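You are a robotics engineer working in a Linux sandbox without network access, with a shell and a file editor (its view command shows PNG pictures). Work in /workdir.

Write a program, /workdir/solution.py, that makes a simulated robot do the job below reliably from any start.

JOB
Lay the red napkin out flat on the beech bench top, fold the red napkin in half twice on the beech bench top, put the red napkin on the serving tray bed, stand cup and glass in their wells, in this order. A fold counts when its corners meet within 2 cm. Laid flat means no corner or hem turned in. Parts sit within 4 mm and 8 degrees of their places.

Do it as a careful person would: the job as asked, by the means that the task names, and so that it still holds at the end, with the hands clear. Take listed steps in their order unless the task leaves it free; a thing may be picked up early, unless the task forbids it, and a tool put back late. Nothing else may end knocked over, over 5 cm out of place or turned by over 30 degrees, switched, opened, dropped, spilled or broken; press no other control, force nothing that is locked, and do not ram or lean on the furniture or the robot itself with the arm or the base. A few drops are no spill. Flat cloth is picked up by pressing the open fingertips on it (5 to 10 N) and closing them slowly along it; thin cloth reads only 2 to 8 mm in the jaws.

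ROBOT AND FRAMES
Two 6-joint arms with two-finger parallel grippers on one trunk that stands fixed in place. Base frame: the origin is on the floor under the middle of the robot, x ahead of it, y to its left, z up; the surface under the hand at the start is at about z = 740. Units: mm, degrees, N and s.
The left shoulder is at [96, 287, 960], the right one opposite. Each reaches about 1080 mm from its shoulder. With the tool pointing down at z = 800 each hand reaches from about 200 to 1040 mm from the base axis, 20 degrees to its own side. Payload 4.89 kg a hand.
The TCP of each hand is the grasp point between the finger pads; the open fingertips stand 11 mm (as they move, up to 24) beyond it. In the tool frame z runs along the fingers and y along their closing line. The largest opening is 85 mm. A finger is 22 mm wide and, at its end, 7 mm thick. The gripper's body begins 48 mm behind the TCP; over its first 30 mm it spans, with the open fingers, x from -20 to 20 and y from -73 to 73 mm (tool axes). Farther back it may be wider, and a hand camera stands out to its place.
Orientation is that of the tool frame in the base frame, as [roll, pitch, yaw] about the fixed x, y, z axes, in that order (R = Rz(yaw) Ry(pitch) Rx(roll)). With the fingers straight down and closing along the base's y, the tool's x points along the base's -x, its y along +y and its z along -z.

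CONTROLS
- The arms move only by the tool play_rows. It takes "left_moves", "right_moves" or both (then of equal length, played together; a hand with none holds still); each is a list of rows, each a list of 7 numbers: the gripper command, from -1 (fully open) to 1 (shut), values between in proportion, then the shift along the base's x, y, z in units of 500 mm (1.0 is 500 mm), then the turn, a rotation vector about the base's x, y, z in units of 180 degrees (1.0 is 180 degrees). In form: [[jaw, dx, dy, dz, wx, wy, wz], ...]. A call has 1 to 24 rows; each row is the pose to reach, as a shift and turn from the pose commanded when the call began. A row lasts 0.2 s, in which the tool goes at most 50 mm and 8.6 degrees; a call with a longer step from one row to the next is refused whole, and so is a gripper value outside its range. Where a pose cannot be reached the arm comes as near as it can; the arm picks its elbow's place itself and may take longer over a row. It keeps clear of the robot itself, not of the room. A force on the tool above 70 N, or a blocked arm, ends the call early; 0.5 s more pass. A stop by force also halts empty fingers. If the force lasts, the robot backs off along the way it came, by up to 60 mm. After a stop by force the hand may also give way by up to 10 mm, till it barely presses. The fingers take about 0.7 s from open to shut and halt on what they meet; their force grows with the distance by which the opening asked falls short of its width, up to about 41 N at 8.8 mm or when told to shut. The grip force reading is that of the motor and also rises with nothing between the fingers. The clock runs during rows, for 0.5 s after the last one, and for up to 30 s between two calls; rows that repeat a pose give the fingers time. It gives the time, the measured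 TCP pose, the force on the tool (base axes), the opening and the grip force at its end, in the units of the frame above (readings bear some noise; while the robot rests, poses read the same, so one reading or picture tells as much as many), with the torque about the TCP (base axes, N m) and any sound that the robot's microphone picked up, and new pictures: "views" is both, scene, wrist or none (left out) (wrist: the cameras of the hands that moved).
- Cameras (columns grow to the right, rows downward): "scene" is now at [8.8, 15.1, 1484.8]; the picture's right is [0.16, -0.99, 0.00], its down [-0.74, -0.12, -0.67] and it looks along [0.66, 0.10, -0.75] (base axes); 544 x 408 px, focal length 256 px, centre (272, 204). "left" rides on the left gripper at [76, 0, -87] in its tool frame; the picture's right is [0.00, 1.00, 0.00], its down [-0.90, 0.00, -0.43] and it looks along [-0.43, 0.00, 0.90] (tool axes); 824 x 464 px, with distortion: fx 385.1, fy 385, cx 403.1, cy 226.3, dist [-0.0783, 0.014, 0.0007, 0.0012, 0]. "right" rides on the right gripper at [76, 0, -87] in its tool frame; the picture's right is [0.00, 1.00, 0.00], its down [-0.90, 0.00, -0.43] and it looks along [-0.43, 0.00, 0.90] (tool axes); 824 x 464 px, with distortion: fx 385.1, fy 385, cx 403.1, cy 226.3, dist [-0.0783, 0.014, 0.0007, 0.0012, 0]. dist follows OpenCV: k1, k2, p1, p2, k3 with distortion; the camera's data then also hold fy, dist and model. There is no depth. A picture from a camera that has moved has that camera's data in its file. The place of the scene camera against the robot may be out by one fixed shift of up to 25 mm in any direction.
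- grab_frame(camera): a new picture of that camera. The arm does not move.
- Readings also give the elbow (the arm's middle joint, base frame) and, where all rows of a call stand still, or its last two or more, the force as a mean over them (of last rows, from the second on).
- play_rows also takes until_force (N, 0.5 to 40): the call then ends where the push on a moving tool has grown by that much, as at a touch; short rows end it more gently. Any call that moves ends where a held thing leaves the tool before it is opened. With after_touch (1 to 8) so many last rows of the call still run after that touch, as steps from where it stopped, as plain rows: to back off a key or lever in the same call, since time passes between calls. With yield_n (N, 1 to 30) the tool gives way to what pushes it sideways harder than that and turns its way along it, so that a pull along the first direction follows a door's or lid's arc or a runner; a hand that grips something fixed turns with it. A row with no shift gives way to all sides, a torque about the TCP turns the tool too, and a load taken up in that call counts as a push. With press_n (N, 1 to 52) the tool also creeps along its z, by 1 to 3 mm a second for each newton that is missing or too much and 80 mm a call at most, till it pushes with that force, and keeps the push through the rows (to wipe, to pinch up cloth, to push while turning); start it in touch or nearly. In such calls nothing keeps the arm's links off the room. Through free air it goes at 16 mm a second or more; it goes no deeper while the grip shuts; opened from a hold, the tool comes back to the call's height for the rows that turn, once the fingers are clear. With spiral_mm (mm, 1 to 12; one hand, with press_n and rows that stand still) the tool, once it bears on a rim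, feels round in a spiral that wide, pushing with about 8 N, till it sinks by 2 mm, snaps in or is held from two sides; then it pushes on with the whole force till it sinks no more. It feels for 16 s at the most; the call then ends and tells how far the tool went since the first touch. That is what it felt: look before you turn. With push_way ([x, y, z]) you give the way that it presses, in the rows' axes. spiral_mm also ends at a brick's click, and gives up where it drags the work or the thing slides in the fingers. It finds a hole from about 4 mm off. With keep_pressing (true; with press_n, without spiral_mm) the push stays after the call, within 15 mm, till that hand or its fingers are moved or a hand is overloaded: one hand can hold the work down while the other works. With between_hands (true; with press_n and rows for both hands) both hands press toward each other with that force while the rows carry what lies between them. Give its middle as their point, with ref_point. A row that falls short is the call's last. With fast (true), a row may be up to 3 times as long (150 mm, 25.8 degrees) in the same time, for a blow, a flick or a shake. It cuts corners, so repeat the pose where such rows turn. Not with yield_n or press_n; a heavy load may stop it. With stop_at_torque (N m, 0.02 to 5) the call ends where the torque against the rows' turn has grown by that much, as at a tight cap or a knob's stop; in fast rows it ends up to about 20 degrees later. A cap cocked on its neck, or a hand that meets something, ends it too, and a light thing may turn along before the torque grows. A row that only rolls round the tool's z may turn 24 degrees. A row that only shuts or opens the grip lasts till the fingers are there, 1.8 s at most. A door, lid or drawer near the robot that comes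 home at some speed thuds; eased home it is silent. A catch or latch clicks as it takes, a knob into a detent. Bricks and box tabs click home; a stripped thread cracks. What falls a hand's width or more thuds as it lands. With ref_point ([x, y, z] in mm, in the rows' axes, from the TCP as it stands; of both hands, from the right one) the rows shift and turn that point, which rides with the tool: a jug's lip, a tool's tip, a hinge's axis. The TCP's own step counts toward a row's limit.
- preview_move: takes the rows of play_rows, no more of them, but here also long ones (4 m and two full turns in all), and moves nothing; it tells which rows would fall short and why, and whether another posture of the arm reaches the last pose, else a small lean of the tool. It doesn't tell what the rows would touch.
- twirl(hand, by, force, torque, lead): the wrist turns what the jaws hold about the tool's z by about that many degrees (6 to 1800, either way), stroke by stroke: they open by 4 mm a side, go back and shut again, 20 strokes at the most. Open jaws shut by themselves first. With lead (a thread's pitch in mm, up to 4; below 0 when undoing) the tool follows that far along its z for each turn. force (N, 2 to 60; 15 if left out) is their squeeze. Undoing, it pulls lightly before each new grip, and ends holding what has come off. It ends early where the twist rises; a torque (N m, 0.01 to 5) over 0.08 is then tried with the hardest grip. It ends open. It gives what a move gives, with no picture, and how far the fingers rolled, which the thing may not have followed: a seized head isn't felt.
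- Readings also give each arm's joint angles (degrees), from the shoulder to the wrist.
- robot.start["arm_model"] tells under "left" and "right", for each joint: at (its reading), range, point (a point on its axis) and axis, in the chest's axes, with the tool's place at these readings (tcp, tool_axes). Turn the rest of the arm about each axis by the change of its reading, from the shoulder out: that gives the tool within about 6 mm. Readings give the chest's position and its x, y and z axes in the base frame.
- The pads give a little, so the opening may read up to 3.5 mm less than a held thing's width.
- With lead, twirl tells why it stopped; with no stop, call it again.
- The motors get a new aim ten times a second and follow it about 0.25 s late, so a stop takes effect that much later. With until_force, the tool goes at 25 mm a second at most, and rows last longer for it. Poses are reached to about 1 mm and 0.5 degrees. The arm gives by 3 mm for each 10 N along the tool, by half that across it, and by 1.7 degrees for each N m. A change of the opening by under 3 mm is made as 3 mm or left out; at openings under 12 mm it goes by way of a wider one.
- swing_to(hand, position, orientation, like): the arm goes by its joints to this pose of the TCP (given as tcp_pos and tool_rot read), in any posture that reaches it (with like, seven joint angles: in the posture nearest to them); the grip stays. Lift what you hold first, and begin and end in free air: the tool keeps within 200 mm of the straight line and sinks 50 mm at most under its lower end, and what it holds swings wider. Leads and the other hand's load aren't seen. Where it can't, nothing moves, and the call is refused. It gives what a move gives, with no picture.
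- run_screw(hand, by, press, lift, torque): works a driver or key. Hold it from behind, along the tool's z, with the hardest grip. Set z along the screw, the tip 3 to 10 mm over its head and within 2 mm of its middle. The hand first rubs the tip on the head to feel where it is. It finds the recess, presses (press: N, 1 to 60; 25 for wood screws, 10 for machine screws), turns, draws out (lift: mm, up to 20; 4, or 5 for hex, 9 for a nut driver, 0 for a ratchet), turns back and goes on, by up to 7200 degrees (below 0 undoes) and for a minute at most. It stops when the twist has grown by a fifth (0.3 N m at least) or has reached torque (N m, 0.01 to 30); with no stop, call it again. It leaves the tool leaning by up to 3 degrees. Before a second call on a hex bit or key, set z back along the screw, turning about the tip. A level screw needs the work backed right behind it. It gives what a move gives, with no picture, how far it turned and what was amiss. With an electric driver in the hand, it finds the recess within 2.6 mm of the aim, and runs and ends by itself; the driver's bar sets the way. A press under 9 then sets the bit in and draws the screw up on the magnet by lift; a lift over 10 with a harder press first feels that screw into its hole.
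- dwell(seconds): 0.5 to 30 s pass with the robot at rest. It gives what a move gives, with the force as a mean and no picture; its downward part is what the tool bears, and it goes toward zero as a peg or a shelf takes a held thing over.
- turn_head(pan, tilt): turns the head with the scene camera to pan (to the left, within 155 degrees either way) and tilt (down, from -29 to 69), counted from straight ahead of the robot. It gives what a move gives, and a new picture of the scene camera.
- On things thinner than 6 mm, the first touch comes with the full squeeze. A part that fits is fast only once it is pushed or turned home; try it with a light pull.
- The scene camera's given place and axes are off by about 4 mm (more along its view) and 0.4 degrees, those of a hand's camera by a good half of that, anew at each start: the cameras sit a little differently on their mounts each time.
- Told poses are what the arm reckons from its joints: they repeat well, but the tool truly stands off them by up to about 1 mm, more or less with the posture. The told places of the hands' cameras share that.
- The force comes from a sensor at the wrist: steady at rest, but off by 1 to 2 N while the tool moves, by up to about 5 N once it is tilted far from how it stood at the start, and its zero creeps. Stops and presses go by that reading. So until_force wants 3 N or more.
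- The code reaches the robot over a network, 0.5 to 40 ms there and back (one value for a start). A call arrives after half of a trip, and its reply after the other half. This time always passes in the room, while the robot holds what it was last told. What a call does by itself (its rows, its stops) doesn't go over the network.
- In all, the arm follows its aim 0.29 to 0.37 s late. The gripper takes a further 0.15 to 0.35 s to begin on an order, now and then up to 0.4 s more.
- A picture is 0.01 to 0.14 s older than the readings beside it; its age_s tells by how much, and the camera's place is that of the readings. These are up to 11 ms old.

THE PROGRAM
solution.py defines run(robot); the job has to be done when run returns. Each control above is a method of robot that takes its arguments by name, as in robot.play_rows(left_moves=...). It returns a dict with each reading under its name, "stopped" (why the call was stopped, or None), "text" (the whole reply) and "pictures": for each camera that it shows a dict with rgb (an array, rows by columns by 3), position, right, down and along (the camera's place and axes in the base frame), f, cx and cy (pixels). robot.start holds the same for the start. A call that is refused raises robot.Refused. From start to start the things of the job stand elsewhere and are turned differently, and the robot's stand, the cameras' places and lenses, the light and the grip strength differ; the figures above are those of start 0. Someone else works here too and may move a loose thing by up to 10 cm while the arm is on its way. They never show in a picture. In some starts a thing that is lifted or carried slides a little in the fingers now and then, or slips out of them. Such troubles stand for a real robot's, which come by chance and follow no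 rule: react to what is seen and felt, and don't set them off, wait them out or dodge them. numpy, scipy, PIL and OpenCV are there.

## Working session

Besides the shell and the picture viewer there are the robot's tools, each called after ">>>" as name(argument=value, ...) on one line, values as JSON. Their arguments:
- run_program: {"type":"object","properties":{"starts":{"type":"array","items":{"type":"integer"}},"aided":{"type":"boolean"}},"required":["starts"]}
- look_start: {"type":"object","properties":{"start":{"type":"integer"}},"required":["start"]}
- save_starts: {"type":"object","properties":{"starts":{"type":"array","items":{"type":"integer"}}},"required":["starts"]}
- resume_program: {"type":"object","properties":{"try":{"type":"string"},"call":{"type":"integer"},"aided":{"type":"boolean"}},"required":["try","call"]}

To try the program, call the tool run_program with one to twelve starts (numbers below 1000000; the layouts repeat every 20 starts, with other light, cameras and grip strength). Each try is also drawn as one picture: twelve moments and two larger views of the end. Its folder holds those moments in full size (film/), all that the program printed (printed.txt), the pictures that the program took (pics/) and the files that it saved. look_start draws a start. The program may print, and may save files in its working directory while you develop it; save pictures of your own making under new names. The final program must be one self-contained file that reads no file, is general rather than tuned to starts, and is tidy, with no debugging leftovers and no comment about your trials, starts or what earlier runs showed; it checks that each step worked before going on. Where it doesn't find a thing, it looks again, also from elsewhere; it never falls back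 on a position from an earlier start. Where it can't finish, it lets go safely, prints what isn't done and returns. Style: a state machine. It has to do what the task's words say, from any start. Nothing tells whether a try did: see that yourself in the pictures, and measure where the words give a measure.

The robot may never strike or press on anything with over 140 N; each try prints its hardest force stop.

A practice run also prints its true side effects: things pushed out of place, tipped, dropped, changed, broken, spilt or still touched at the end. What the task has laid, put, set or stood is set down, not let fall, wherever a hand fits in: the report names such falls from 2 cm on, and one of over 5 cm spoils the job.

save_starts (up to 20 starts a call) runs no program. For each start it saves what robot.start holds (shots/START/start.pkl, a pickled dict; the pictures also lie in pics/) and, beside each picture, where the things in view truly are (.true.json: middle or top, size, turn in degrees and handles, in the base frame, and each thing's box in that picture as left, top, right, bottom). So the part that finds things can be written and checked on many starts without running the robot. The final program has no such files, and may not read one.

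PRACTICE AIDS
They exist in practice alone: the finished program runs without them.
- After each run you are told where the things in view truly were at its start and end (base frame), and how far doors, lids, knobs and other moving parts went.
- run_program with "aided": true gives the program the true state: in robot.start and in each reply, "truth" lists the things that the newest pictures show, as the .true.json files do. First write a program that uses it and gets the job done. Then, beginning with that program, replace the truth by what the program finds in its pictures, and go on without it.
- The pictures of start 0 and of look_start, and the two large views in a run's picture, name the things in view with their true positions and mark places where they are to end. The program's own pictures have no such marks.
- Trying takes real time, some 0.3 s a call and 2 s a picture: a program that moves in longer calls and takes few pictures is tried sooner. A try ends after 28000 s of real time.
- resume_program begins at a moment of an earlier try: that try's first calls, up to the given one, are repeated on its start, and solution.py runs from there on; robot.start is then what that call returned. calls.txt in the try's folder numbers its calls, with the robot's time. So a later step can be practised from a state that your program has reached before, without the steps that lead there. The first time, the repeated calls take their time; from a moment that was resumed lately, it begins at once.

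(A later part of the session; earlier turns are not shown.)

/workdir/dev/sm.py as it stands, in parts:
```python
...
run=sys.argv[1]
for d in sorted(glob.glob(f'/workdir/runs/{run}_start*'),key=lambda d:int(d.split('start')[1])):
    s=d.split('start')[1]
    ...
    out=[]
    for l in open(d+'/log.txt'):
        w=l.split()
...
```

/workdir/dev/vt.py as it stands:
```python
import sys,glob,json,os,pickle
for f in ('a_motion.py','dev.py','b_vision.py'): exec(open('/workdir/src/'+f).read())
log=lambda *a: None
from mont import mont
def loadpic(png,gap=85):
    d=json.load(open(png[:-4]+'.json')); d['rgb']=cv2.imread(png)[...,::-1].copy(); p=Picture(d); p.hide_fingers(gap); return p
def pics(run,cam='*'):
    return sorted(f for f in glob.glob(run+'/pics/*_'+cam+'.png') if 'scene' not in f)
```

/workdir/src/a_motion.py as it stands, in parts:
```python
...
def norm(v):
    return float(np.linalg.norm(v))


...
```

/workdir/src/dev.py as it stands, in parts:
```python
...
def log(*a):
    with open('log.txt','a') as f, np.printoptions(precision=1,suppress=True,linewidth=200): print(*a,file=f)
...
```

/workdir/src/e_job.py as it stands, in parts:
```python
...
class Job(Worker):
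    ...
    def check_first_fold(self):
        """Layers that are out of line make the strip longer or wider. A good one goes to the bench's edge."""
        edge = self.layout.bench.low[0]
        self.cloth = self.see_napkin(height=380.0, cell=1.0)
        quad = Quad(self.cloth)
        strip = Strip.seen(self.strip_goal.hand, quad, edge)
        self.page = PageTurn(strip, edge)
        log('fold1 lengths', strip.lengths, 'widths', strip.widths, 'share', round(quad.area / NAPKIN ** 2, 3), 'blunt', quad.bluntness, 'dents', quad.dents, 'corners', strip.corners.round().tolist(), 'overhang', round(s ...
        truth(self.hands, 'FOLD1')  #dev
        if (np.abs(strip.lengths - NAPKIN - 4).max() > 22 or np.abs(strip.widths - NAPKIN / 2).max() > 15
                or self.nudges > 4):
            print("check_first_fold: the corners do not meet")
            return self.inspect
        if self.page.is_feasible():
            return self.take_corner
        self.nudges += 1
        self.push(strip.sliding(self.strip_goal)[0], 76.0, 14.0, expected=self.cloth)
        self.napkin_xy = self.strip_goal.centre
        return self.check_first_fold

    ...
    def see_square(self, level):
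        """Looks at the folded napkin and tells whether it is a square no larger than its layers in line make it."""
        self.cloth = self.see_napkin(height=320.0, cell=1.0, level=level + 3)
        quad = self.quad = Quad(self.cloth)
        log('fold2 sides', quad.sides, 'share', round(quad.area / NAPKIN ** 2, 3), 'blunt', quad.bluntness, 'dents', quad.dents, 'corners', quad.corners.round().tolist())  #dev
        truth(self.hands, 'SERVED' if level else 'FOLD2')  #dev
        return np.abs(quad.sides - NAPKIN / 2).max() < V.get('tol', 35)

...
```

```bash
cd /workdir; cat src/d_skills.py
```

```text
# ------------------------------------------------------------------ skills

class Worker:
    """What the robot can do with its eyes and hands; each skill checks its result or raises a Setback."""

    def __init__(self, robot):
        self.hands = Hands(robot)
        self.cup, self.glass = Cup(), Glass()
        self.layout = self.napkin_xy = None
        self.laid_toward, self.doubted, self.misses = np.zeros(2), False, 0

    # --- looking

    def view(self, xy, height, hands=HANDS[::-1]):
        """A picture of xy from this height, taken by the free hand that gets most easily straight over it."""
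        poses, options = self.hands.poses(), []
        stances = [(0, 0, 12), (0, 0, 0), (0, 0, 24), (12, 0, 0), (24, 0, -12), (36, 0, -24),
                   (0, 20, 12), (0, -20, 12), (12, 30, 0), (12, -30, 0)]
        for h in (h for h in hands if not self.hands.holding[h]):
            for yaw, (ahead, aside, back) in itertools.product(np.arange(-180, 180, 30), stances):
                over = xy - height * turned(np.tan(np.radians([ahead, aside])), yaw)
                p = nearest_yaw(h, looking_down(over, height, yaw, back), prefer=poses[h][3])
                if Arm(h, p).is_possible() and (not self.hands.holding[other(h)] or room_beside(h, p, poses) > 25):
                    cost = (norm(p[:3] - poses[h][:3]) + 5 * abs(p[3] - poses[h][3]) + 400 * hands.index(h)
                            + 20 * abs(back + ahead - 12) + 50 * np.hypot(ahead, aside))
                    options.append((cost, h, p))
        for _, h, p in sorted(options, key=lambda option: option[0])[:40]:
            if self.hands.route({h: p}) is not None:
                self.hands.travel({h: p})
                return self.hands.picture(h)
        raise Setback("no place to look from")

    def see_napkin(self, height=430.0, cell=1.5, level=2.0):
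        """The napkin's whole outline, from as many pictures as that takes."""
        aim = centre = self.napkin_xy
        pictures = []
        for _ in range(5):
            pictures.append(self.view(aim, height))
            cloth = Cloth(pictures, self.layout.bench, Grid.around(centre, 380, 3.0))
            centre, unseen = cloth.centre, cloth.unseen_edge()
            if len(unseen) < 3:
                self.napkin_xy = centre
                low, high = cloth.outline.min(0) - 60, cloth.outline.max(0) + 60
                return Cloth(pictures, self.layout.bench, Grid(low, high, cell), level)
            aim = unseen[np.argmin(cdist(unseen, unseen).sum(1))]
            aim = aim + 40 * unit(aim - centre)
        raise Setback("the napkin's outline was not seen all round")

    def see_corner(self, hand, near, first, second):
        """The corner that should lie near this point, in a picture from where the hand stands."""
        cloth = Cloth([self.hands.picture(hand)], self.layout.bench, Grid.around(near, 90, 1.0), 1.0)
        corner = cloth.corner(near, np.asarray(first), np.asarray(second))
        log('  corner', hand, corner, corner - near)  #dev
        if norm(corner - near) > 55:
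            raise Setback("a corner of the napkin is not where it should be")
        return corner

    def locate(self, vessel, hands=HANDS[::-1]):
        xy = vessel.trace(self.view(vessel.xy, vessel.floor + vessel.height + 200, hands), vessel.xy)
        if xy is None:
            vessel.xy = None
            raise Setback(f"the {vessel.name} is not where it was")
        vessel.xy = xy

    def locate_tray(self):
        """Looks down into the empty wells and brings the tray's place up to date."""
        tray, vessels = self.layout.tray, [v for v in self.layout.vessels if v.floor == 0]
        local = np.array([v.well for v in vessels])
        picture = self.view(tray.at(local.mean(0)), 250.0, ["left"])
        found = [v.trace_well(picture, tray.at(v.well)) for v in vessels]
        if any(xy is None for xy in found) or abs(norm(found[0] - found[-1]) - norm(local[0] - local[-1])) > 4:
            raise Setback("the tray is not where it was")
        yaw = bearing(found[0] - found[1]) - bearing(local[0] - local[1]) if len(found) > 1 else tray.yaw
        self.layout.tray = Tray(np.mean(found, axis=0) - turned(local.mean(0), yaw), yaw)
        log('tray', self.layout.tray.centre, round(yaw, 1), found)  #dev

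    def calibrate(self, hand, xy, level, trace):
        """Finds how the camera sits on its mount, from a circle seen from opposite sides at two heights."""
        heights = (level + 190, level + 340)
        for yaw in Arm(hand, pose(xy, 0, 0)).azimuth + np.array([-90, -70, -110, -50, -130]):
            poses = [looking_down(xy, z, yaw + turn) for z, turn in zip(heights + heights[::-1], (0, 0, 180, 180))]
            if all(Arm(hand, p).is_possible() for p in poses):
                break
        terms, found = [], []
        for p in poses:
            self.hands.travel({hand: p})
            self.hands.call("dwell", seconds=0.5)
            picture = self.hands.picture(hand)
            centre = trace(picture, xy)
            if centre is None:
                raise Setback("a round mark was lost from view")
            across, distance = picture.axes[:2, :2].T, picture.origin[2] - BENCH_Z - level
            terms.append(np.c_[np.eye(2), -across, -across * distance])
            found.append(centre)
        solution, *_ = np.linalg.lstsq(np.vstack(terms), np.hstack(found), rcond=None)
        misfit = np.abs(np.vstack(terms) @ solution - np.hstack(found)).max()
        log('calibrated', hand, solution[:4], solution[4:] * 57.3, 'misfit', round(misfit, 2))  #dev
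        if misfit > 1.5:
            raise Setback("a round mark moved while it was measured")
        self.hands.mounting[hand] = self.hands.mounting[hand] + solution[2:]
        return solution[:2]

    # --- cup and glass

    def vessel_grips(self, hand, vessel):
        """Upright grips round the rim, clear of the handle and of the other vessel, best first."""
        neighbour = self.cup if vessel is self.glass else self.glass
        apart, options = neighbour.xy - vessel.xy, []
        for yaw in np.arange(-180, 180, 15.0):
            p = nearest_yaw(hand, pose(vessel.xy, vessel.floor + vessel.height - 28, yaw))
            off_handle = 0 if vessel.handle is None else abs(wrap(yaw - vessel.handle, 180))
            fingers = np.outer([-60, 60], heading(yaw + 90))
            room = np.linalg.norm(fingers - apart, axis=1).min()
            arms = [Arm(hand, at_height(p, z)) for z in (height_of(p), Hands.TRAVEL_HEIGHT)]
            if off_handle < 45 and room > 55 and arms[1].spare_reach() > 4 and all(a.is_possible() for a in arms):
                cost = off_handle / 30 + max(110 - room, 0) / 20 + abs(p[3] - Arm(hand, p).azimuth) / 90
                options.append((cost, p))
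        return [p for _, p in sorted(options, key=lambda option: option[0])]

    def carry_way(self, hand, vessel, goal, napkin):
        """Points from the vessel to the goal that keep on the bench, clear of the other vessel and,
        unless it lies on the tray and there is no way round, of the napkin."""
        neighbour = self.cup if vessel is self.glass else self.glass
        off_cloth = napkin.grid.depth(~napkin.mask, border=False)

        def rooms(xy):
            reach = np.linalg.norm(xy - Arm.base_of(hand)[:2], axis=-1)
            return np.array([np.minimum(self.layout.bench.depth(xy) - 45, Arm.walls[1] - 195 - xy[..., 1]),
                             reach - 300, 880 - reach,
                             np.linalg.norm(xy - neighbour.xy, axis=-1) - 115,
                             napkin.grid.sample(off_cloth, xy, outside=999) - 65])

        least = np.minimum(rooms(np.array([vessel.xy, goal])).min(1) - 3, 0)
        for count in (5, 4)[:1 + int(self.layout.tray.distance(napkin.centre) < 0)]:
            way = way_between(vessel.xy, goal, lambda xy: (rooms(xy) >= least[:, None, None])[:count].all(0))
            if way is not None and np.linalg.norm(np.diff(way, axis=0), axis=1).sum() < norm(goal - vessel.xy) + 300:
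                return way
        return None

    def parking_way(self, hand, vessel, napkin):
        """A way for the left hand to a free spot off the workplace, or for the right hand to hand it over."""
        layout, workplace = self.layout, self.layout.workplace()
        neighbour = self.cup if vessel is self.glass else self.glass
        spots = layout.bench.grid(30.0).points().reshape(-1, 2)
        free = ((layout.bench.depth(spots) > 50) & (spots[:, 1] < Arm.walls[1] - 195) & (layout.tray.distance(spots) > 70)
                & (np.linalg.norm(spots - neighbour.xy, axis=1) > 135) & (cdist(spots, napkin.outline).min(1) > 90))
        for h in {hand, "left"}:
            free &= np.abs(np.linalg.norm(spots - Arm.base_of(h)[:2], axis=1) - 575) < 225
        cost = np.linalg.norm(spots - vessel.xy, axis=1)
        if hand == "left":
            bed, well = layout.tray.at(Tray.BED), layout.tray.at(vessel.well)
            to_well = np.linspace(spots, well, 12)
            cost = (np.linalg.norm(spots - well, axis=1)
                    + 2 * np.maximum(190 - np.linalg.norm(to_well - bed, axis=-1), 0).max(0)
                    + 3 * np.maximum(300 - cdist(spots, np.linspace(workplace, bed, 12)).min(1), 0)
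                    + 4 * np.maximum(500 - np.linalg.norm(spots - workplace, axis=1), 0)
                    + 4 * np.maximum(workplace[1] + 380 - spots[:, 1], 0))
        if norm(vessel.xy - Arm.base_of(hand)[:2]) > 850 or not self.vessel_grips(hand, vessel):
            return None
        spots = (spot for spot in spots[free][np.argsort(cost[free])] if all(
            Arm(h, pose(spot + (0, 15), z, 0)).is_possible() for h in {hand, "left"} for z in (15, 70, 130)))
        ways = (self.carry_way(hand, vessel, spot, napkin) for spot in itertools.islice(spots, 12))
        return next((way for way in ways if way is not None), None)

    def move_vessel(self, hand, vessel, way, floor):
        """Carries the vessel, just clear of what is under it, and sets it down on the floor at the way's end."""
        hands, goal = self.hands, way[-1]
        grip = next((p for p in self.vessel_grips(hand, vessel)
                     if hands.route({hand: shifted(p, up=55)}) is not None), None)
        if grip is None:
            raise Setback(f"no grip on the {vessel.name}")
        hands.travel({hand: shifted(grip, up=55)})
        seen = vessel.trace(hands.picture(hand), vessel.xy, strict=False)
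        if seen is None or norm(seen - vessel.xy) > 8:
            raise Setback(f"the {vessel.name} has moved")
        if hands.move({hand: [grip]}, step=5.0, until_force=8):
            raise Setback(f"the fingers met the {vessel.name} too early")
        hands.grip([hand], [2 * vessel.radius + 10] * 2 + [2 * vessel.radius - 7] * 4)
        show(hands, 'gripped ' + vessel.name)  #dev
        if abs(hands.gap(hand) - 2 * vessel.radius) > 5.5:
            raise Setback(f"the {vessel.name} was not gripped")
        hands.holding[hand] = vessel
        standing = height_of(grip) - vessel.floor
        tray = self.layout.tray
        ground = (Tray.HEIGHT + 12) * (tray.distance(way) < 160)
        heights = standing + 10 + ndimage.maximum_filter1d(ground, 3)
        swing = Arm(hand, pose(goal, 0, 0)).azimuth - Arm(hand, grip).azimuth
        swing = np.clip(grip[3], *grip[3] + swing + np.array([-25, 25])) - grip[3]
        poses = [pose(xy, z, grip[3] + swing * t) for xy, z, t in zip(way, heights, np.linspace(0, 1, len(way)))]
        stride = max(1, int(24 / np.linalg.norm(np.diff(way, axis=0), axis=1).max()))
        hands.move({hand: poses[:-1:stride] + poses[-1:]}, step=25.0)
        vessel.xy = goal
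        self.set_down(hand, at_height(poses[-1], standing + floor), feel=floor > 0)
        vessel.floor = floor

    def set_down(self, hand, goal, feel=False):
        """Lowers a held vessel until it bears; if that is too early, it feels for the well."""
        hands, vessel = self.hands, self.hands.holding[hand]
        carrying = hands.force(hand)[2]
        for _ in range(4):
            touched = hands.move({hand: [shifted(goal, up=-4)]}, step=2.5, short=True, until_force=4)
            show(hands, f'touched {touched} {hands.pose(hand)[2] - goal[2]:.1f} carrying {carrying}')  #dev
            if not touched or hands.pose(hand)[2] < goal[2] + 1 or hands.force(hand)[2] > carrying + 2.5:
                break
        if feel and hands.pose(hand)[2] > goal[2] + 3:
            hands.grip([hand], [hands.jaw[hand]] * 3, press_n=6, spiral_mm=4)
            show(hands, f'spiralled {hands.pose(hand)[2] - goal[2]:.1f}')  #dev
        hands.holding[hand] = None
        hands.grip([hand], [2 * vessel.radius + 8] * 2 + [OPEN - 5] * 2)
        hands.move({hand: [shifted(hands.pose(hand), up=55)]}, step=20.0, short=True)

    # --- cloth

    def pinch(self, grips, opening, force=7.0, expected=None):
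        """Presses the open fingertips on the cloth and closes them slowly along it."""
        hands, names = self.hands, list(grips)
        hands.travel({h: at_height(p, HOVER) for h, p in grips.items()}, gap=opening)
        self.confirm(names[-1], expected)
        hands.move({h: [at_height(p, 5 + 0.15 * norm(p[4:]) + self.layout.level(p))] for h, p in grips.items()},
                   step=25.0)
        closing = [*np.arange(opening - 5, 44, -5), *np.arange(min(opening - 10, 42), 11, -10)]
        hands.grip(names, [opening] * 5 + closing + [0] * 6, press_n=force)
        show(hands, 'pinched')  #dev
        hands.holding.update({h: "napkin" for h in names})
        if min(map(hands.gap, names)) < 1.0:
            self.release(names, opening)
            self.misses += 1
            raise Missed("the fingers closed on nothing")
        self.misses = 0

    def confirm(self, hand, expected):
        """Makes sure, just before touching it, that the napkin still lies as it was seen."""
        self.doubted = expected is not None and not self.doubted and expected.has_moved_in(self.hands.picture(hand))
        if self.doubted:
            raise Setback("the napkin has moved")

    def check_cloth_held(self):
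        for h in HANDS:
            if self.hands.holding[h] == "napkin" and self.hands.gap(h) < 0.7:
                self.hands.holding[h] = None
                raise Setback(f"the {h} hand has no cloth")

    @staticmethod
    def single_grips(xy, closing):
        """Hands, with their grips, whose jaws close along this direction at xy; the easiest first."""
        grips = [(h, grip_at(h, xy, bearing(closing) + turn)) for h in HANDS for turn in (90, -90)]
        return sorted(((h, p) for h, p in grips if p is not None), key=lambda grip: (
            abs(Arm(*grip).roll) + 5 * norm(grip[1][4:]) + norm(xy - Arm.base_of(grip[0])[:2])))

    def press(self, grips, opening, level=0.0, expected=None, force=4.0):
        """Sets the fingertips on the cloth and tells at what height they bear on it."""
        hands = self.hands
        hands.travel({**Hands.REST, **{h: at_height(p, HOVER) for h, p in grips.items()}}, gap=opening)
        self.confirm(list(grips)[-1], expected)
        hands.move({h: [at_height(p, level + 4 - 8 * (opening / OPEN) ** 2)] for h, p in grips.items()},
                   step=25.0, short=True)
        hands.grip(grips, [opening] * 7, press_n=force)
        return np.mean([height_of(hands.pose(h)) for h in grips])

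    def push(self, stances, opening, step, level=0.0, expected=None):
        """Presses the open fingertips lightly on the cloth and takes it along through the stances."""
        hands = self.hands
        height = self.press(stances[0], opening, level, expected)
        ways = {h: [at_height(p, height) for p in way] for h, way in ways_through(stances[1:]).items()}
        hands.move(ways, step=step, short=True, press_n=4)
        hands.move({h: [at_height(hands.pose(h), HOVER)] for h in ways}, short=True)

    def slide(self, spot, shift, turn, level=0.0, expected=None):
        """Shifts and turns the cloth with one hand that presses on this spot."""
        hands, options = self.hands, []
        for h, yaw in itertools.product(HANDS, np.arange(-180, 180, 15)):
            grip = grip_at(h, spot, yaw)
            if grip is not None:
                way = [grip] + [within_reach(h, pose(spot + share * shift, 0, grip[3] + part * turn))
                                for share, part in ((0.5, 0.0), (1.0, 1.0))]
                if all(Arm(h, p).is_possible() for p in way):
                    cost = 20 * sum(norm(p[4:]) for p in way) + abs(grip[3] + turn / 2 - Arm(h, grip).azimuth)
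                    options.append((cost + norm(spot - Arm.base_of(h)[:2]) / 5, h, way))
        for _, h, way in sorted(options, key=lambda option: option[0]):
            goals = {**Hands.REST, h: at_height(way[0], HOVER)}
            if hands.route(goals) is not None and hands.is_free(goals, {h: way}):
                self.push([{h: p} for p in way], 64.0, np.clip(norm(shift) / 4, 4, 20), level, expected)
                self.napkin_xy = spot + shift + turned(self.napkin_xy - spot, turn)
                return
        raise Setback("the napkin is out of reach")

    def sweep(self, corner, outward):
        """Brushes outward over a corner, just clear of flat cloth, so that what stands up is laid down."""
        for h, grip in self.single_grips(corner + 12 * outward, outward):
            last = at_height(grip, 4 + 0.2 * norm(grip[4:]))
            first = shifted(last, -62 * outward)
            if self.hands.route({h: at_height(first, HOVER)}) is not None:
                self.hands.travel({h: at_height(first, HOVER)}, gap=0.0)
                self.hands.move({h: [first]}, step=25.0)
                self.hands.move({h: [last, at_height(last, 30)]}, step=10.0)
                return

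    def lay(self, plan, taut=None):
        """Lifts the held cloth till it hangs, draws it out to the width taut and lays it down."""
        hands, laying = self.hands, plan.laying
        hands.move(plan.lifting, step=35.0)
        hands.call("dwell", seconds=1.0)
        self.check_cloth_held()
        if taut:
            before = hands.poses()
            apart = before["left"][:2] - before["right"][:2]
            spread = unit(apart) * np.clip(taut - norm(apart), 0, 130) / 2
            if norm(spread) > 1:
                hands.move({h: [within_reach(h, shifted(before[h], SIDE[h] * spread))] for h in HANDS},
                           step=3.0, until_force=3.5)
                show(hands, f'stretched from {norm(apart):.0f} to {norm(hands.pose("left")[:2] - hands.pose("right")[:2]):.0f}')  #dev
                laying = {h: [within_reach(h, shifted(p, hands.pose(h)[:2] - before[h][:2])) for p in way]
                          for h, way in laying.items()}
        hands.move({h: [at_height(p, height_of(p) + self.layout.level(p) * (height_of(p) < 20)) for p in way[1:]]
                    for h, way in laying.items()}, step=25.0)
        self.check_cloth_held()
        self.napkin_xy, self.laid_toward = plan.centre, plan.forward

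    def release(self, names, opening=34.0):
        """Opens the fingers and draws them back along themselves."""
        hands = self.hands
        for h in names:
            hands.holding[h] = None
        poses = {h: hands.pose(h) for h in names}
        hands.move({h: [shifted(p, up=6)] * 3 for h, p in poses.items()}, gap=opening, short=True)
        hands.move({h: [within_reach(h, p - np.r_[90 * tool_axes(p)[:, 2], 0, 0, 0])] for h, p in poses.items()},
                   short=True)

    def plan_pair(self, options, plan_lay):
        """The first of these pairs of grips that the hands get to and from which a lay can follow, with that lay."""
        for grips in options:
            if self.hands.route({h: at_height(p, HOVER) for h, p in grips.items()}) is not None:
                plan = plan_lay(grips)
                if plan:
                    return grips, plan
        return None, None

    def let_go(self):
        """Sets down whatever is held and lifts the open hands clear."""
        hands = self.hands
        for step in [self.put_vessel_down, self.put_cloth_down] * 3:
            with contextlib.suppress(Setback):
                step()
        hands.holding = {h: None for h in HANDS}
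        poses = hands.poses()
        hands.play({h: [p] * 3 for h, p in poses.items()},
                   {h: [max(hands.jaw[h], 16.0 if norm(p[4:]) > 30 else 60.0)] * 3 for h, p in poses.items()})
        low = {h: p for h, p in poses.items() if height_of(p) < Hands.TRAVEL_HEIGHT - 10}
        if low:
            hands.move({h: [within_reach(h, at_height(p, Hands.TRAVEL_HEIGHT))] for h, p in low.items()},
                       step=30.0, short=True)

    def put_vessel_down(self):
        for h, held in self.hands.holding.items():
            if isinstance(held, Vessel):
                held.xy = None
                self.set_down(h, at_height(self.hands.pose(h), held.height - 28))

    def put_cloth_down(self):
        hands = self.hands
        poses = {h: p for h, p in hands.poses().items() if hands.holding[h] == "napkin" and height_of(p) > 45}
        for share in (1.0, 0.5, 0.0)[:3 * bool(poses)]:
            inward = share * (self.layout.workplace() - middle_of(poses))
            ways = {h: [within_reach(h, at_height(shifted(p, inward), 25))] for h, p in poses.items()}
            if hands.is_free(hands.poses(), ways):
                return hands.move(ways, step=30.0)
```

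```bash
cd /workdir/dev; cat > fa.py <<'E'
# fa.py run [starts]: fold errors per stage in the strip's own axes
import sys,glob,re,numpy as np
run=sys.argv[1]
def U(v): return v/np.linalg.norm(v)
for d in sorted(glob.glob(f'/workdir/runs/{run}_start*'),key=lambda d:int(d.split('start')[1])):
    s=d.split('start')[1]
    if len(sys.argv)>2 and s not in sys.argv[2:]: continue
    print('---',s); held=None
    for l in open(d+'/log.txt'):
        w=l.split()
        if l.startswith('fold1 lengths') or l.startswith('fold2 sides') or l.startswith('  drift'): print('     ',re.sub(r'\s+',' ',re.sub(r'corners \[\[.*\]\]','',l)).strip()[:150])
        if not l.startswith('T ') or '[[' not in l: continue
        oc=np.array(eval(l[l.index('[['):l.index(']]')+2]),float); tag=w[1]
        if tag=='hang': held=list(np.argsort(-oc[:,2])[:2]); pair={a:[b for b in ((a+1)%4,(a+3)%4) if b not in held][0] for a in held}; ax=None
        if tag=='FOLD1':
            a,b=held
            if ax is None or True:
                if oc[a,0]>oc[b,0] and abs(oc[a,0]-oc[b,0])>60: a,b=b,a
                elif abs(oc[a,0]-oc[b,0])<=60 and oc[a,1]<oc[b,1]: a,b=b,a
                near,far=a,b; al=U((oc[b]+oc[pair[b]]-oc[a]-oc[pair[a]])[:2]); ac=np.array([-al[1],al[0]]); ac*=np.sign(ac[0]); ax=np.array([al,ac])
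            f=lambda v:'(%3.0f,%3.0f,%3.0f)'%(*(ax@v[:2]),v[2])
            print(f'{tag} t{w[3]} top-bottom near',f(oc[near]-oc[pair[near]]),'z',oc[near,2]-740,'far',f(oc[far]-oc[pair[far]]),'z',oc[far,2]-740)
        if tag in('corner','both','near','down','FOLD2') and held:
            o=oc[pair[far]]
            if tag=='corner': o0=o.copy()
            print(f'{tag:6} L2',f(oc[far]-o),'L3',f(oc[near]-o),'L4',f(oc[pair[near]]-o),'L1 moved',f(o-o0))
        if tag=='SERVED':
            o=oc[pair[far]]; print('SERVED raw L2',oc[far]-o,'L3',oc[near]-o,'L4',oc[pair[near]]-o)
E
python3 fa.py 098 2000 2002 2003 2009 2010 2012 2014 2017 2018 | grep -v '^corner\|^both' | cut -c1-170
```

```text
--- 2000
      fold1 lengths [323.7 313.2] widths [180.2 155.8] share 0.426 blunt [ 3.3 10.2 3. 5.7] dents [ 8.8 9.7 -0.8 1.3] overhang -70 slant -87
FOLD1 t250.8 top-bottom near (  1,  3,  1) z 7.0 far ( 36, 39,  2) z 3.0
      fold1 lengths [358.4 366. ] widths [176. 171.5] share 0.488 blunt [6.5 4. 2.3 0.9] dents [11.4 5.6 3. 7.1] overhang -62 slant -90
FOLD1 t483.0 top-bottom near (  1,  7,  2) z 3.0 far ( -0,  1,  1) z 4.0
      fold1 lengths [354. 364.5] widths [163.6 163.6] share 0.462 blunt [0.5 0.4 0.7 2. ] dents [-3.5 0.5 5.8 3.8] overhang 42 slant -28
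FOLD1 t500.8 top-bottom near (-11, -1, 28) z -1.0 far (  1,  2,  1) z 4.0
near   L2 (  1,  0,  2) L3 (-46, -3, 69) L4 (-41,  1, 66) L1 moved ( -4,  6,  0)
      drift [-2.1 10.8]
down   L2 (  2,  1,  1) L3 (-26, -1, 44) L4 (-18,  2, 40) L1 moved ( -1, 12, -3)
      fold2 sides [187.2 167.7 185.8 164.9] share 0.253 blunt [3.3 7.1 5.8 0.4] dents [-0.6 11.1 3.6 2.6]
FOLD2  L2 ( -9, -6, -1) L3 (-26,-11, 25) L4 ( -2,-17, 18) L1 moved (-14,-12, -1)
      fold2 sides [181.3 162.9 182.8 168.2] share 0.247 blunt [3.4 8.9 5.5 1.1] dents [0.3 9.7 1.8 2.7]
FOLD2  L2 (-10, -8, -1) L3 (-32,-11,  5) L4 ( -8,-23,  0) L1 moved (-14,-12, -1)
      fold2 sides [183.1 178.8 171.1 165.2] share 0.245 blunt [5.3 0.8 6.5 3.6] dents [-0.6 6.9 12.9 8.5]
SERVED raw L2 [  3. -12.  -1.] L3 [ -3. -34.   7.] L4 [ 18. -24.  -1.]
--- 2002
      fold1 lengths [362.3 362.4] widths [180.7 170. ] share 0.503 blunt [13.3 0.7 2.5 3.2] dents [16.8 4.6 1.1 6.6] overhang -48 slant -89
FOLD1 t253.8 top-bottom near (  0,  9,  3) z 4.0 far (  3,-14, -4) z 1.0
      fold1 lengths [354. 365.9] widths [180.7 180.7] share 0.49 blunt [2.5 1.6 2.3 2.5] dents [-5.3 11.4 5.5 2.6] overhang 50 slant -30
FOLD1 t271.1 top-bottom near ( -5,  3, 29) z 7.0 far (  5,-15, -1) z 1.0
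near   L2 (  4,-15, -2) L3 (-49,-10, 57) L4 (-37,-12, 59) L1 moved (  0,  0,  0)
      drift [2.6 2.5]
down   L2 (  2,-16, -1) L3 (-15, -6, 29) L4 ( -3,-10, 31) L1 moved ( -0, -1, -1)
      fold2 sides [192.7 170.6 191. 161.6] share 0.252 blunt [ 6.9 11. 7.9 0.8] dents [-2.6 9. 8.6 6.5]
FOLD2  L2 (  4,-16, -1) L3 (  8, -1,  1) L4 (  5,-19,  2) L1 moved (  2,  2, -1)
      fold2 sides [188.5 169. 186.8 161.3] share 0.25 blunt [ 7.9 13.4 6.1 1.5] dents [-3.3 6. 9.1 6. ]
FOLD2  L2 (  4,-16,  0) L3 ( 12, -1,  0) L4 (  7,-20,  0) L1 moved (  2,  2, -2)
      fold2 sides [172.9 170. 195.3 151.7] share 0.252 blunt [ 0.4 10.7 3.4 0.9] dents [2. 4.8 1. 3. ]
SERVED raw L2 [-15.  -6.   0.] L3 [  8. -17.   0.] L4 [-27. -10.   0.]
--- 2003
      fold1 lengths [356.8 368.8] widths [177.4 170.4] share 0.508 blunt [10.4 0.4 4.6 4.4] dents [10.2 6.1 6.1 10.9] overhang -65 slant -90
FOLD1 t253.0 top-bottom near (  1,  6,  2) z 5.0 far (  6, -5, -3) z 1.0
      fold1 lengths [354. 368.4] widths [174.8 174.8] share 0.487 blunt [2.5 0.4 2.2 3.7] dents [-3.5 7.1 5.9 4.6] overhang 50 slant -29
FOLD1 t271.7 top-bottom near ( -6,  2, 22) z 1.0 far (  5, -5, -3) z 1.0
near   L2 (  6, -4,  4) L3 (-66,  1, 60) L4 (-59,  2, 59) L1 moved ( -2, -0, -1)
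      drift [-1.9 2.8]
down   L2 (  9, -6, -1) L3 (-37,  4, 34) L4 (-30,  4, 33) L1 moved ( -2, -0, -2)
      fold2 sides [183.3 169.8 186.1 165.7] share 0.248 blunt [ 3.9 10. 2.4 3.8] dents [3. 7.4 5.3 3.1]
FOLD2  L2 (  9, -6,  0) L3 (-21, -9, 28) L4 ( -9,-13, 17) L1 moved ( -4, -5, -3)
      fold2 sides [180.5 165.6 192. 169.6] share 0.249 blunt [1.1 9. 9.5 2.2] dents [2.1 8.3 5.4 2.8]
FOLD2  L2 (  9, -6,  0) L3 (-22,-17, 12) L4 (-13,-14,  3) L1 moved ( -4, -5, -3)
      fold2 sides [164.8 174.3 189.1 153.5] share 0.228 blunt [1.8 0.9 7.7 8.6] dents [ 4.7 3.8 3.6 11.3]
SERVED raw L2 [ 1. -6.  0.] L3 [-27.  10.  15.] L4 [-17.   7.   6.]
--- 2009
      fold1 lengths [351.7 365. ] widths [163.6 174.7] share 0.494 blunt [0.9 0.6 6.7 2.4] dents [13.3 7.5 6.9 2.9] overhang -69 slant -90
FOLD1 t338.3 top-bottom near (  9, -4, 17) z 20.0 far ( -3, 12,  2) z 6.0
      fold1 lengths [354. 365.] widths [177. 177.] share 0.484 blunt [1.6 0.4 7.5 1.8] dents [-2.8 6.4 6.9 4.7] overhang 45 slant -28
FOLD1 t356.7 top-bottom near ( -5,-10, 41) z 20.0 far ( -3, 12,  2) z 5.0
near   L2 ( -6, 11,  1) L3 (-74,  3, 53) L4 (-49,  3, 53) L1 moved (  8,  4,  0)
      drift [-7.1 11.1]
down   L2 ( -3,  7,  1) L3 (-53, 11, 30) L4 (-28, 10, 28) L1 moved (  7,  3, -2)
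      fold2 sides [191.8 177.1 175.7 165.2] share 0.254 blunt [5. 6. 6.7 4.1] dents [-1.1 1.4 8. 6.6]
FOLD2  L2 ( -4,  6,  1) L3 (-35,  5,  9) L4 (-17, 12, 22) L1 moved (  8,  1, -2)
      fold2 sides [190.7 172. 175.8 165.7] share 0.251 blunt [4.6 4.7 5.3 5.8] dents [-2.7 0.9 8.8 6.3]
FOLD2  L2 ( -2,  1,  1) L3 (-29,  6,  4) L4 (-16, 10,  9) L1 moved (  8,  1, -2)
      fold2 sides [189.3 174.6 176.1 165.2] share 0.251 blunt [4.5 6.2 6.4 4.1] dents [-2.2 1.4 8.8 6.2]
FOLD2  L2 ( -1,  3,  1) L3 ( -7, 18,  6) L4 ( -5, 20, 21) L1 moved (-80,-38, -2)
      fold2 sides [167.4 187.1 181.3 149.4] share 0.247 blunt [7. 3.5 2.4 5.9] dents [-0.5 2.8 5.3 3.2]
SERVED raw L2 [0. 9. 2.] L3 [-3. 27.  6.] L4 [-6. 36. 19.]
--- 2010
      fold1 lengths [363.5 359. ] widths [162.6 173.2] share 0.504 blunt [0.4 5.4 3.6 2. ] dents [2.8 4.7 3.5 1.4] overhang -64 slant -89
FOLD1 t425.1 top-bottom near ( 23,-10,  1) z 2.0 far (  7,-12,  0) z 1.0
      fold1 lengths [354. 358.6] widths [174.8 174.8] share 0.484 blunt [0.7 0.2 3.6 0.5] dents [-3.6 5.3 3.2 23.9] overhang 40 slant -28
FOLD1 t445.3 top-bottom near ( 18,-14, 20) z 2.0 far (  7,-12,  1) z 2.0
      fold1 lengths [352.3 362.6] widths [176.2 174.1] share 0.508 blunt [1.6 0.4 3.2 3.3] dents [15.6 7. 0.6 4.1] overhang -51 slant -90
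FOLD1 t763.1 top-bottom near (  5, 11,  5) z 6.0 far (  8,  6,  8) z 9.0
      fold1 lengths [354. 362.5] widths [174. 174.] share 0.485 blunt [1. 0.4 0.9 2.7] dents [ 2.9 0.5 7.5 -1.2] overhang 51 slant -27
FOLD1 t782.1 top-bottom near (-11,  1, 35) z 3.0 far (  8,  7,  8) z 9.0
near   L2 (  7,  6,  9) L3 (-47,  1, 58) L4 (-29, 13, 47) L1 moved ( -7,  5,  1)
      drift [-0.4 2.5]
down   L2 (  9,  5,  7) L3 (-16,  4, 30) L4 (  3, 15, 18) L1 moved ( -8,  6,  1)
--- 2012
      fold1 lengths [354.6 356.3] widths [166.3 175. ] share 0.483 blunt [3.7 0.4 2.5 1.1] dents [11.7 6.4 2.3 6.7] overhang -78 slant 89
FOLD1 t392.6 top-bottom near ( 15,  0,  6) z 8.0 far (  4,-10, -1) z 1.0
      fold1 lengths [354. 364.4] widths [175.7 175.7] share 0.464 blunt [4.1 0.1 0.7 0.4] dents [ 8.9 -3.3 0.4 10.3] overhang 47 slant 29
FOLD1 t413.2 top-bottom near ( -6,-12,  9) z -3.0 far (-14,  0,  4) z 7.0
near   L2 (-13, -1,  3) L3 (-51, -5, 62) L4 (-44,  8, 51) L1 moved (  6,  2,  1)
      drift [-8.8 -7.8]
--- 2014
      fold1 lengths [342.7 362.4] widths [173.1 167.9] share 0.484 blunt [2.9 0.5 3.4 2.2] dents [12.4 10.5 4.8 1.6] overhang -61 slant -90
FOLD1 t472.3 top-bottom near (  7,  9,  5) z 9.0 far (  1, -3,  7) z 8.0
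      fold1 lengths [354. 341.2] widths [167.6 167.6] share 0.461 blunt [40.7 0.6 3.2 2.3] dents [-8.9 9.4 5.1 83.9] overhang 25 slant -35
FOLD1 t491.1 top-bottom near ( -3,  1, 20) z -15.0 far ( -0, -4,  5) z 6.0
      fold1 lengths [354. 354.5] widths [168.5 168.5] share 0.448 blunt [0.6 0.5 3.2 2.4] dents [-1. 9.4 4.6 -0.6] overhang 60 slant -22
FOLD1 t507.5 top-bottom near (-18,  1, 20) z -34.0 far (  1, -4,  7) z 8.0
      fold1 lengths [354. 352.3] widths [168.3 168.3] share 0.459 blunt [0. 0.2 2.7 2.1] dents [-1.7 7.9 4.6 48.4] overhang 50 slant -28
FOLD1 t523.9 top-bottom near ( -6,  3, 21) z -18.0 far (  1, -3,  7) z 8.0
near   L2 (  2, -3,  1) L3 (-41, -8, 60) L4 (-29,-12, 64) L1 moved (-11, 10,  0)
      drift [-7.5 19.2]
down   L2 (  1, -4,  0) L3 (-26,  4, 33) L4 (-13, -1, 36) L1 moved (-11, 11,  0)
      fold2 sides [179.8 149.8 172.4 176.4] share 0.245 blunt [1.3 5.6 1.7 4.5] dents [-0.3 5.9 -0.2 -1.5]
FOLD2  L2 (  0, -4,  0) L3 (-24, 15, 11) L4 (  5, -9,  5) L1 moved (-10, 12,  0)
      fold2 sides [176.5 152.2 172.9 175.2] share 0.244 blunt [1.3 4. 2.2 5.6] dents [-0.1 2.1 0.1 -1.1]
FOLD2  L2 (  1, -4,  0) L3 (-22, 15,  6) L4 (  7, -8,  9) L1 moved (-10, 12,  0)
      fold2 sides [164.4 185.9 179.7 156.9] share 0.227 blunt [0. 6.1 3.3 6.9] dents [ 7.5 5.3 3.4 117.9]
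SERVED raw L2 [0. 0. 0.] L3 [-18.  25.   7.] L4 [ 25. -12.   1.]
--- 2017
      fold1 lengths [365.1 370.3] widths [180.9 176.5] share 0.497 blunt [9. 5.1 1. 3.1] dents [13.8 6.9 5.8 9.9] overhang -64 slant -91
FOLD1 t255.0 top-bottom near ( -1,  4, 21) z 22.0 far ( -7, 11,  0) z 6.0
      fold1 lengths [354. 368.7] widths [180.6 180.6] share 0.473 blunt [2.4 0.6 6.6 1.7] dents [-3.1 11. 7.3 7.4] overhang 39 slant -28
FOLD1 t273.8 top-bottom near ( -2,  1, 33) z 22.0 far ( -7, 11, -1) z 5.0
near   L2 ( -7, 11,  0) L3 (-47, -7, 54) L4 (-43, -6, 53) L1 moved ( -1,  7,  0)
      drift [-6.1 12.9]
down   L2 ( -6, 12,  0) L3 (-26,  0, 31) L4 (-22,  2, 30) L1 moved ( -1,  6, -5)
      fold2 sides [183.3 176.9 188.5 163.6] share 0.258 blunt [ 4.9 5.8 8.4 11.4] dents [-0.7 5.5 3.9 3.7]
FOLD2  L2 (-14, 11,  1) L3 (-13, -8,  0) L4 (-10, -4, 17) L1 moved ( -1,  6, -5)
      fold2 sides [182.5 170.2 189.2 167.8] share 0.261 blunt [ 4.5 3.5 9.4 10.7] dents [-2.2 4.1 2.8 1.5]
FOLD2  L2 (-14, 11,  1) L3 ( -6, -9,  0) L4 (-11, -6, 11) L1 moved ( -0,  7, -5)
      fold2 sides [170.7 195.9 180.5 153.4] share 0.232 blunt [ 1.6 7.8 12.1 7.9] dents [ 8.7 0.6 10.6 14.4]
SERVED raw L2 [ 8. 25.  1.] L3 [-3.  7.  1.] L4 [-7. 22. 11.]
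--- 2018
      fold1 lengths [363. 365.8] widths [176.6 179. ] share 0.509 blunt [2.6 4.6 4.3 1.8] dents [10.7 11.4 4.9 3.5] overhang -65 slant 90
FOLD1 t263.1 top-bottom near (  6, 10, -3) z 4.0 far (  4, -3, -2) z 1.0
      fold1 lengths [354. 365.1] widths [180.4 180.4] share 0.494 blunt [4. 2.1 2.6 0.6] dents [ 7.2 -3.8 4.8 9.2] overhang 39 slant 29
FOLD1 t283.2 top-bottom near ( -7, -6, 16) z 0.0 far ( -5, 12, -5) z 4.0
      fold1 lengths [354. 364.3] widths [179.8 179.8] share 0.492 blunt [4.8 2.2 2.7 0.8] dents [ 6.5 -3.3 5.2 10.1] overhang 40 slant 28
FOLD1 t303.4 top-bottom near ( -9, -7, 19) z 0.0 far ( -5, 11, -5) z 4.0
      fold1 lengths [353.3 363.8] widths [168.8 170.8] share 0.491 blunt [0.1 1.3 6.7 3.7] dents [1.2 7.6 7.2 1.2] overhang -66 slant 89
FOLD1 t627.9 top-bottom near ( 15, 25, 29) z 30.0 far (-27, -9,  9) z 15.0
      fold1 lengths [354. 365.] widths [173. 173.] share 0.475 blunt [2. 0.2 3.1 0.7] dents [ 7.6 -3.7 1.9 2.6] overhang 43 slant 28
FOLD1 t648.1 top-bottom near ( 17,-18, 37) z 16.0 far (-16, 25, 28) z 29.0
near   L2 (-21, 28, 28) L3 (-71, 13, 61) L4 (-38, 22, 52) L1 moved (  5,  1,  0)
      drift [-0.6 -2. ]
down   L2 ( -3, 13, 17) L3 (-43, 13, 33) L4 ( -9, 18, 22) L1 moved (  7, -1,  0)
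      fold2 sides [153.9 190.9 159.3 197.1] share 0.241 blunt [ 1.6 16.8 4.7 14.2] dents [12.9 -1.1 7.5 4.9]
FOLD2  L2 ( -3, 11, 16) L3 (-23, 38, 13) L4 ( 14, 42, 14) L1 moved ( 11,  5,  0)
      fold2 sides [148. 189.9 160.8 199.2] share 0.242 blunt [ 1.8 15.9 5. 16.1] dents [13.1 3.4 8.3 1.6]
FOLD2  L2 ( -1, 11,  8) L3 (-22, 38, 13) L4 ( 14, 42, 14) L1 moved ( 11,  5,  0)
      fold2 sides [156.8 200. 152. 184.7] share 0.241 blunt [ 2.1 16.4 1.7 19.1] dents [ 8.7 0.2 14. -1.1]
FOLD2  L2 ( -5,-10,  8) L3 ( -1,-42, 12) L4 (-35,-34, 15) L1 moved (-80,226,  0)
      fold2 sides [134. 205.8 148.6 167.8] share 0.223 blunt [ 0.9 16.2 2.1 12.8] dents [8.3 5.6 9.4 1.3]
SERVED raw L2 [-12.   5.   8.] L3 [-31.  23.   7.] L4 [-51.   1.  18.]
```

```bash
cd /workdir/dev; PX=400 HALF=215 COLS=4 python3 sn.py 098 FOLD1 2000:0,1 2002:0 2003:0 2009:0 2010:0,2 2012:0 2014:0 2017:0 2018:0,3 && cp m.png m1.png; PX=400 HALF=130 COLS=4 python3 sn.py 098 FOLD2 2000:1 2002:1 2003:1 2009:1 2014:1 2017:1 2018:1 2009:2
```

```text
(no output)
```

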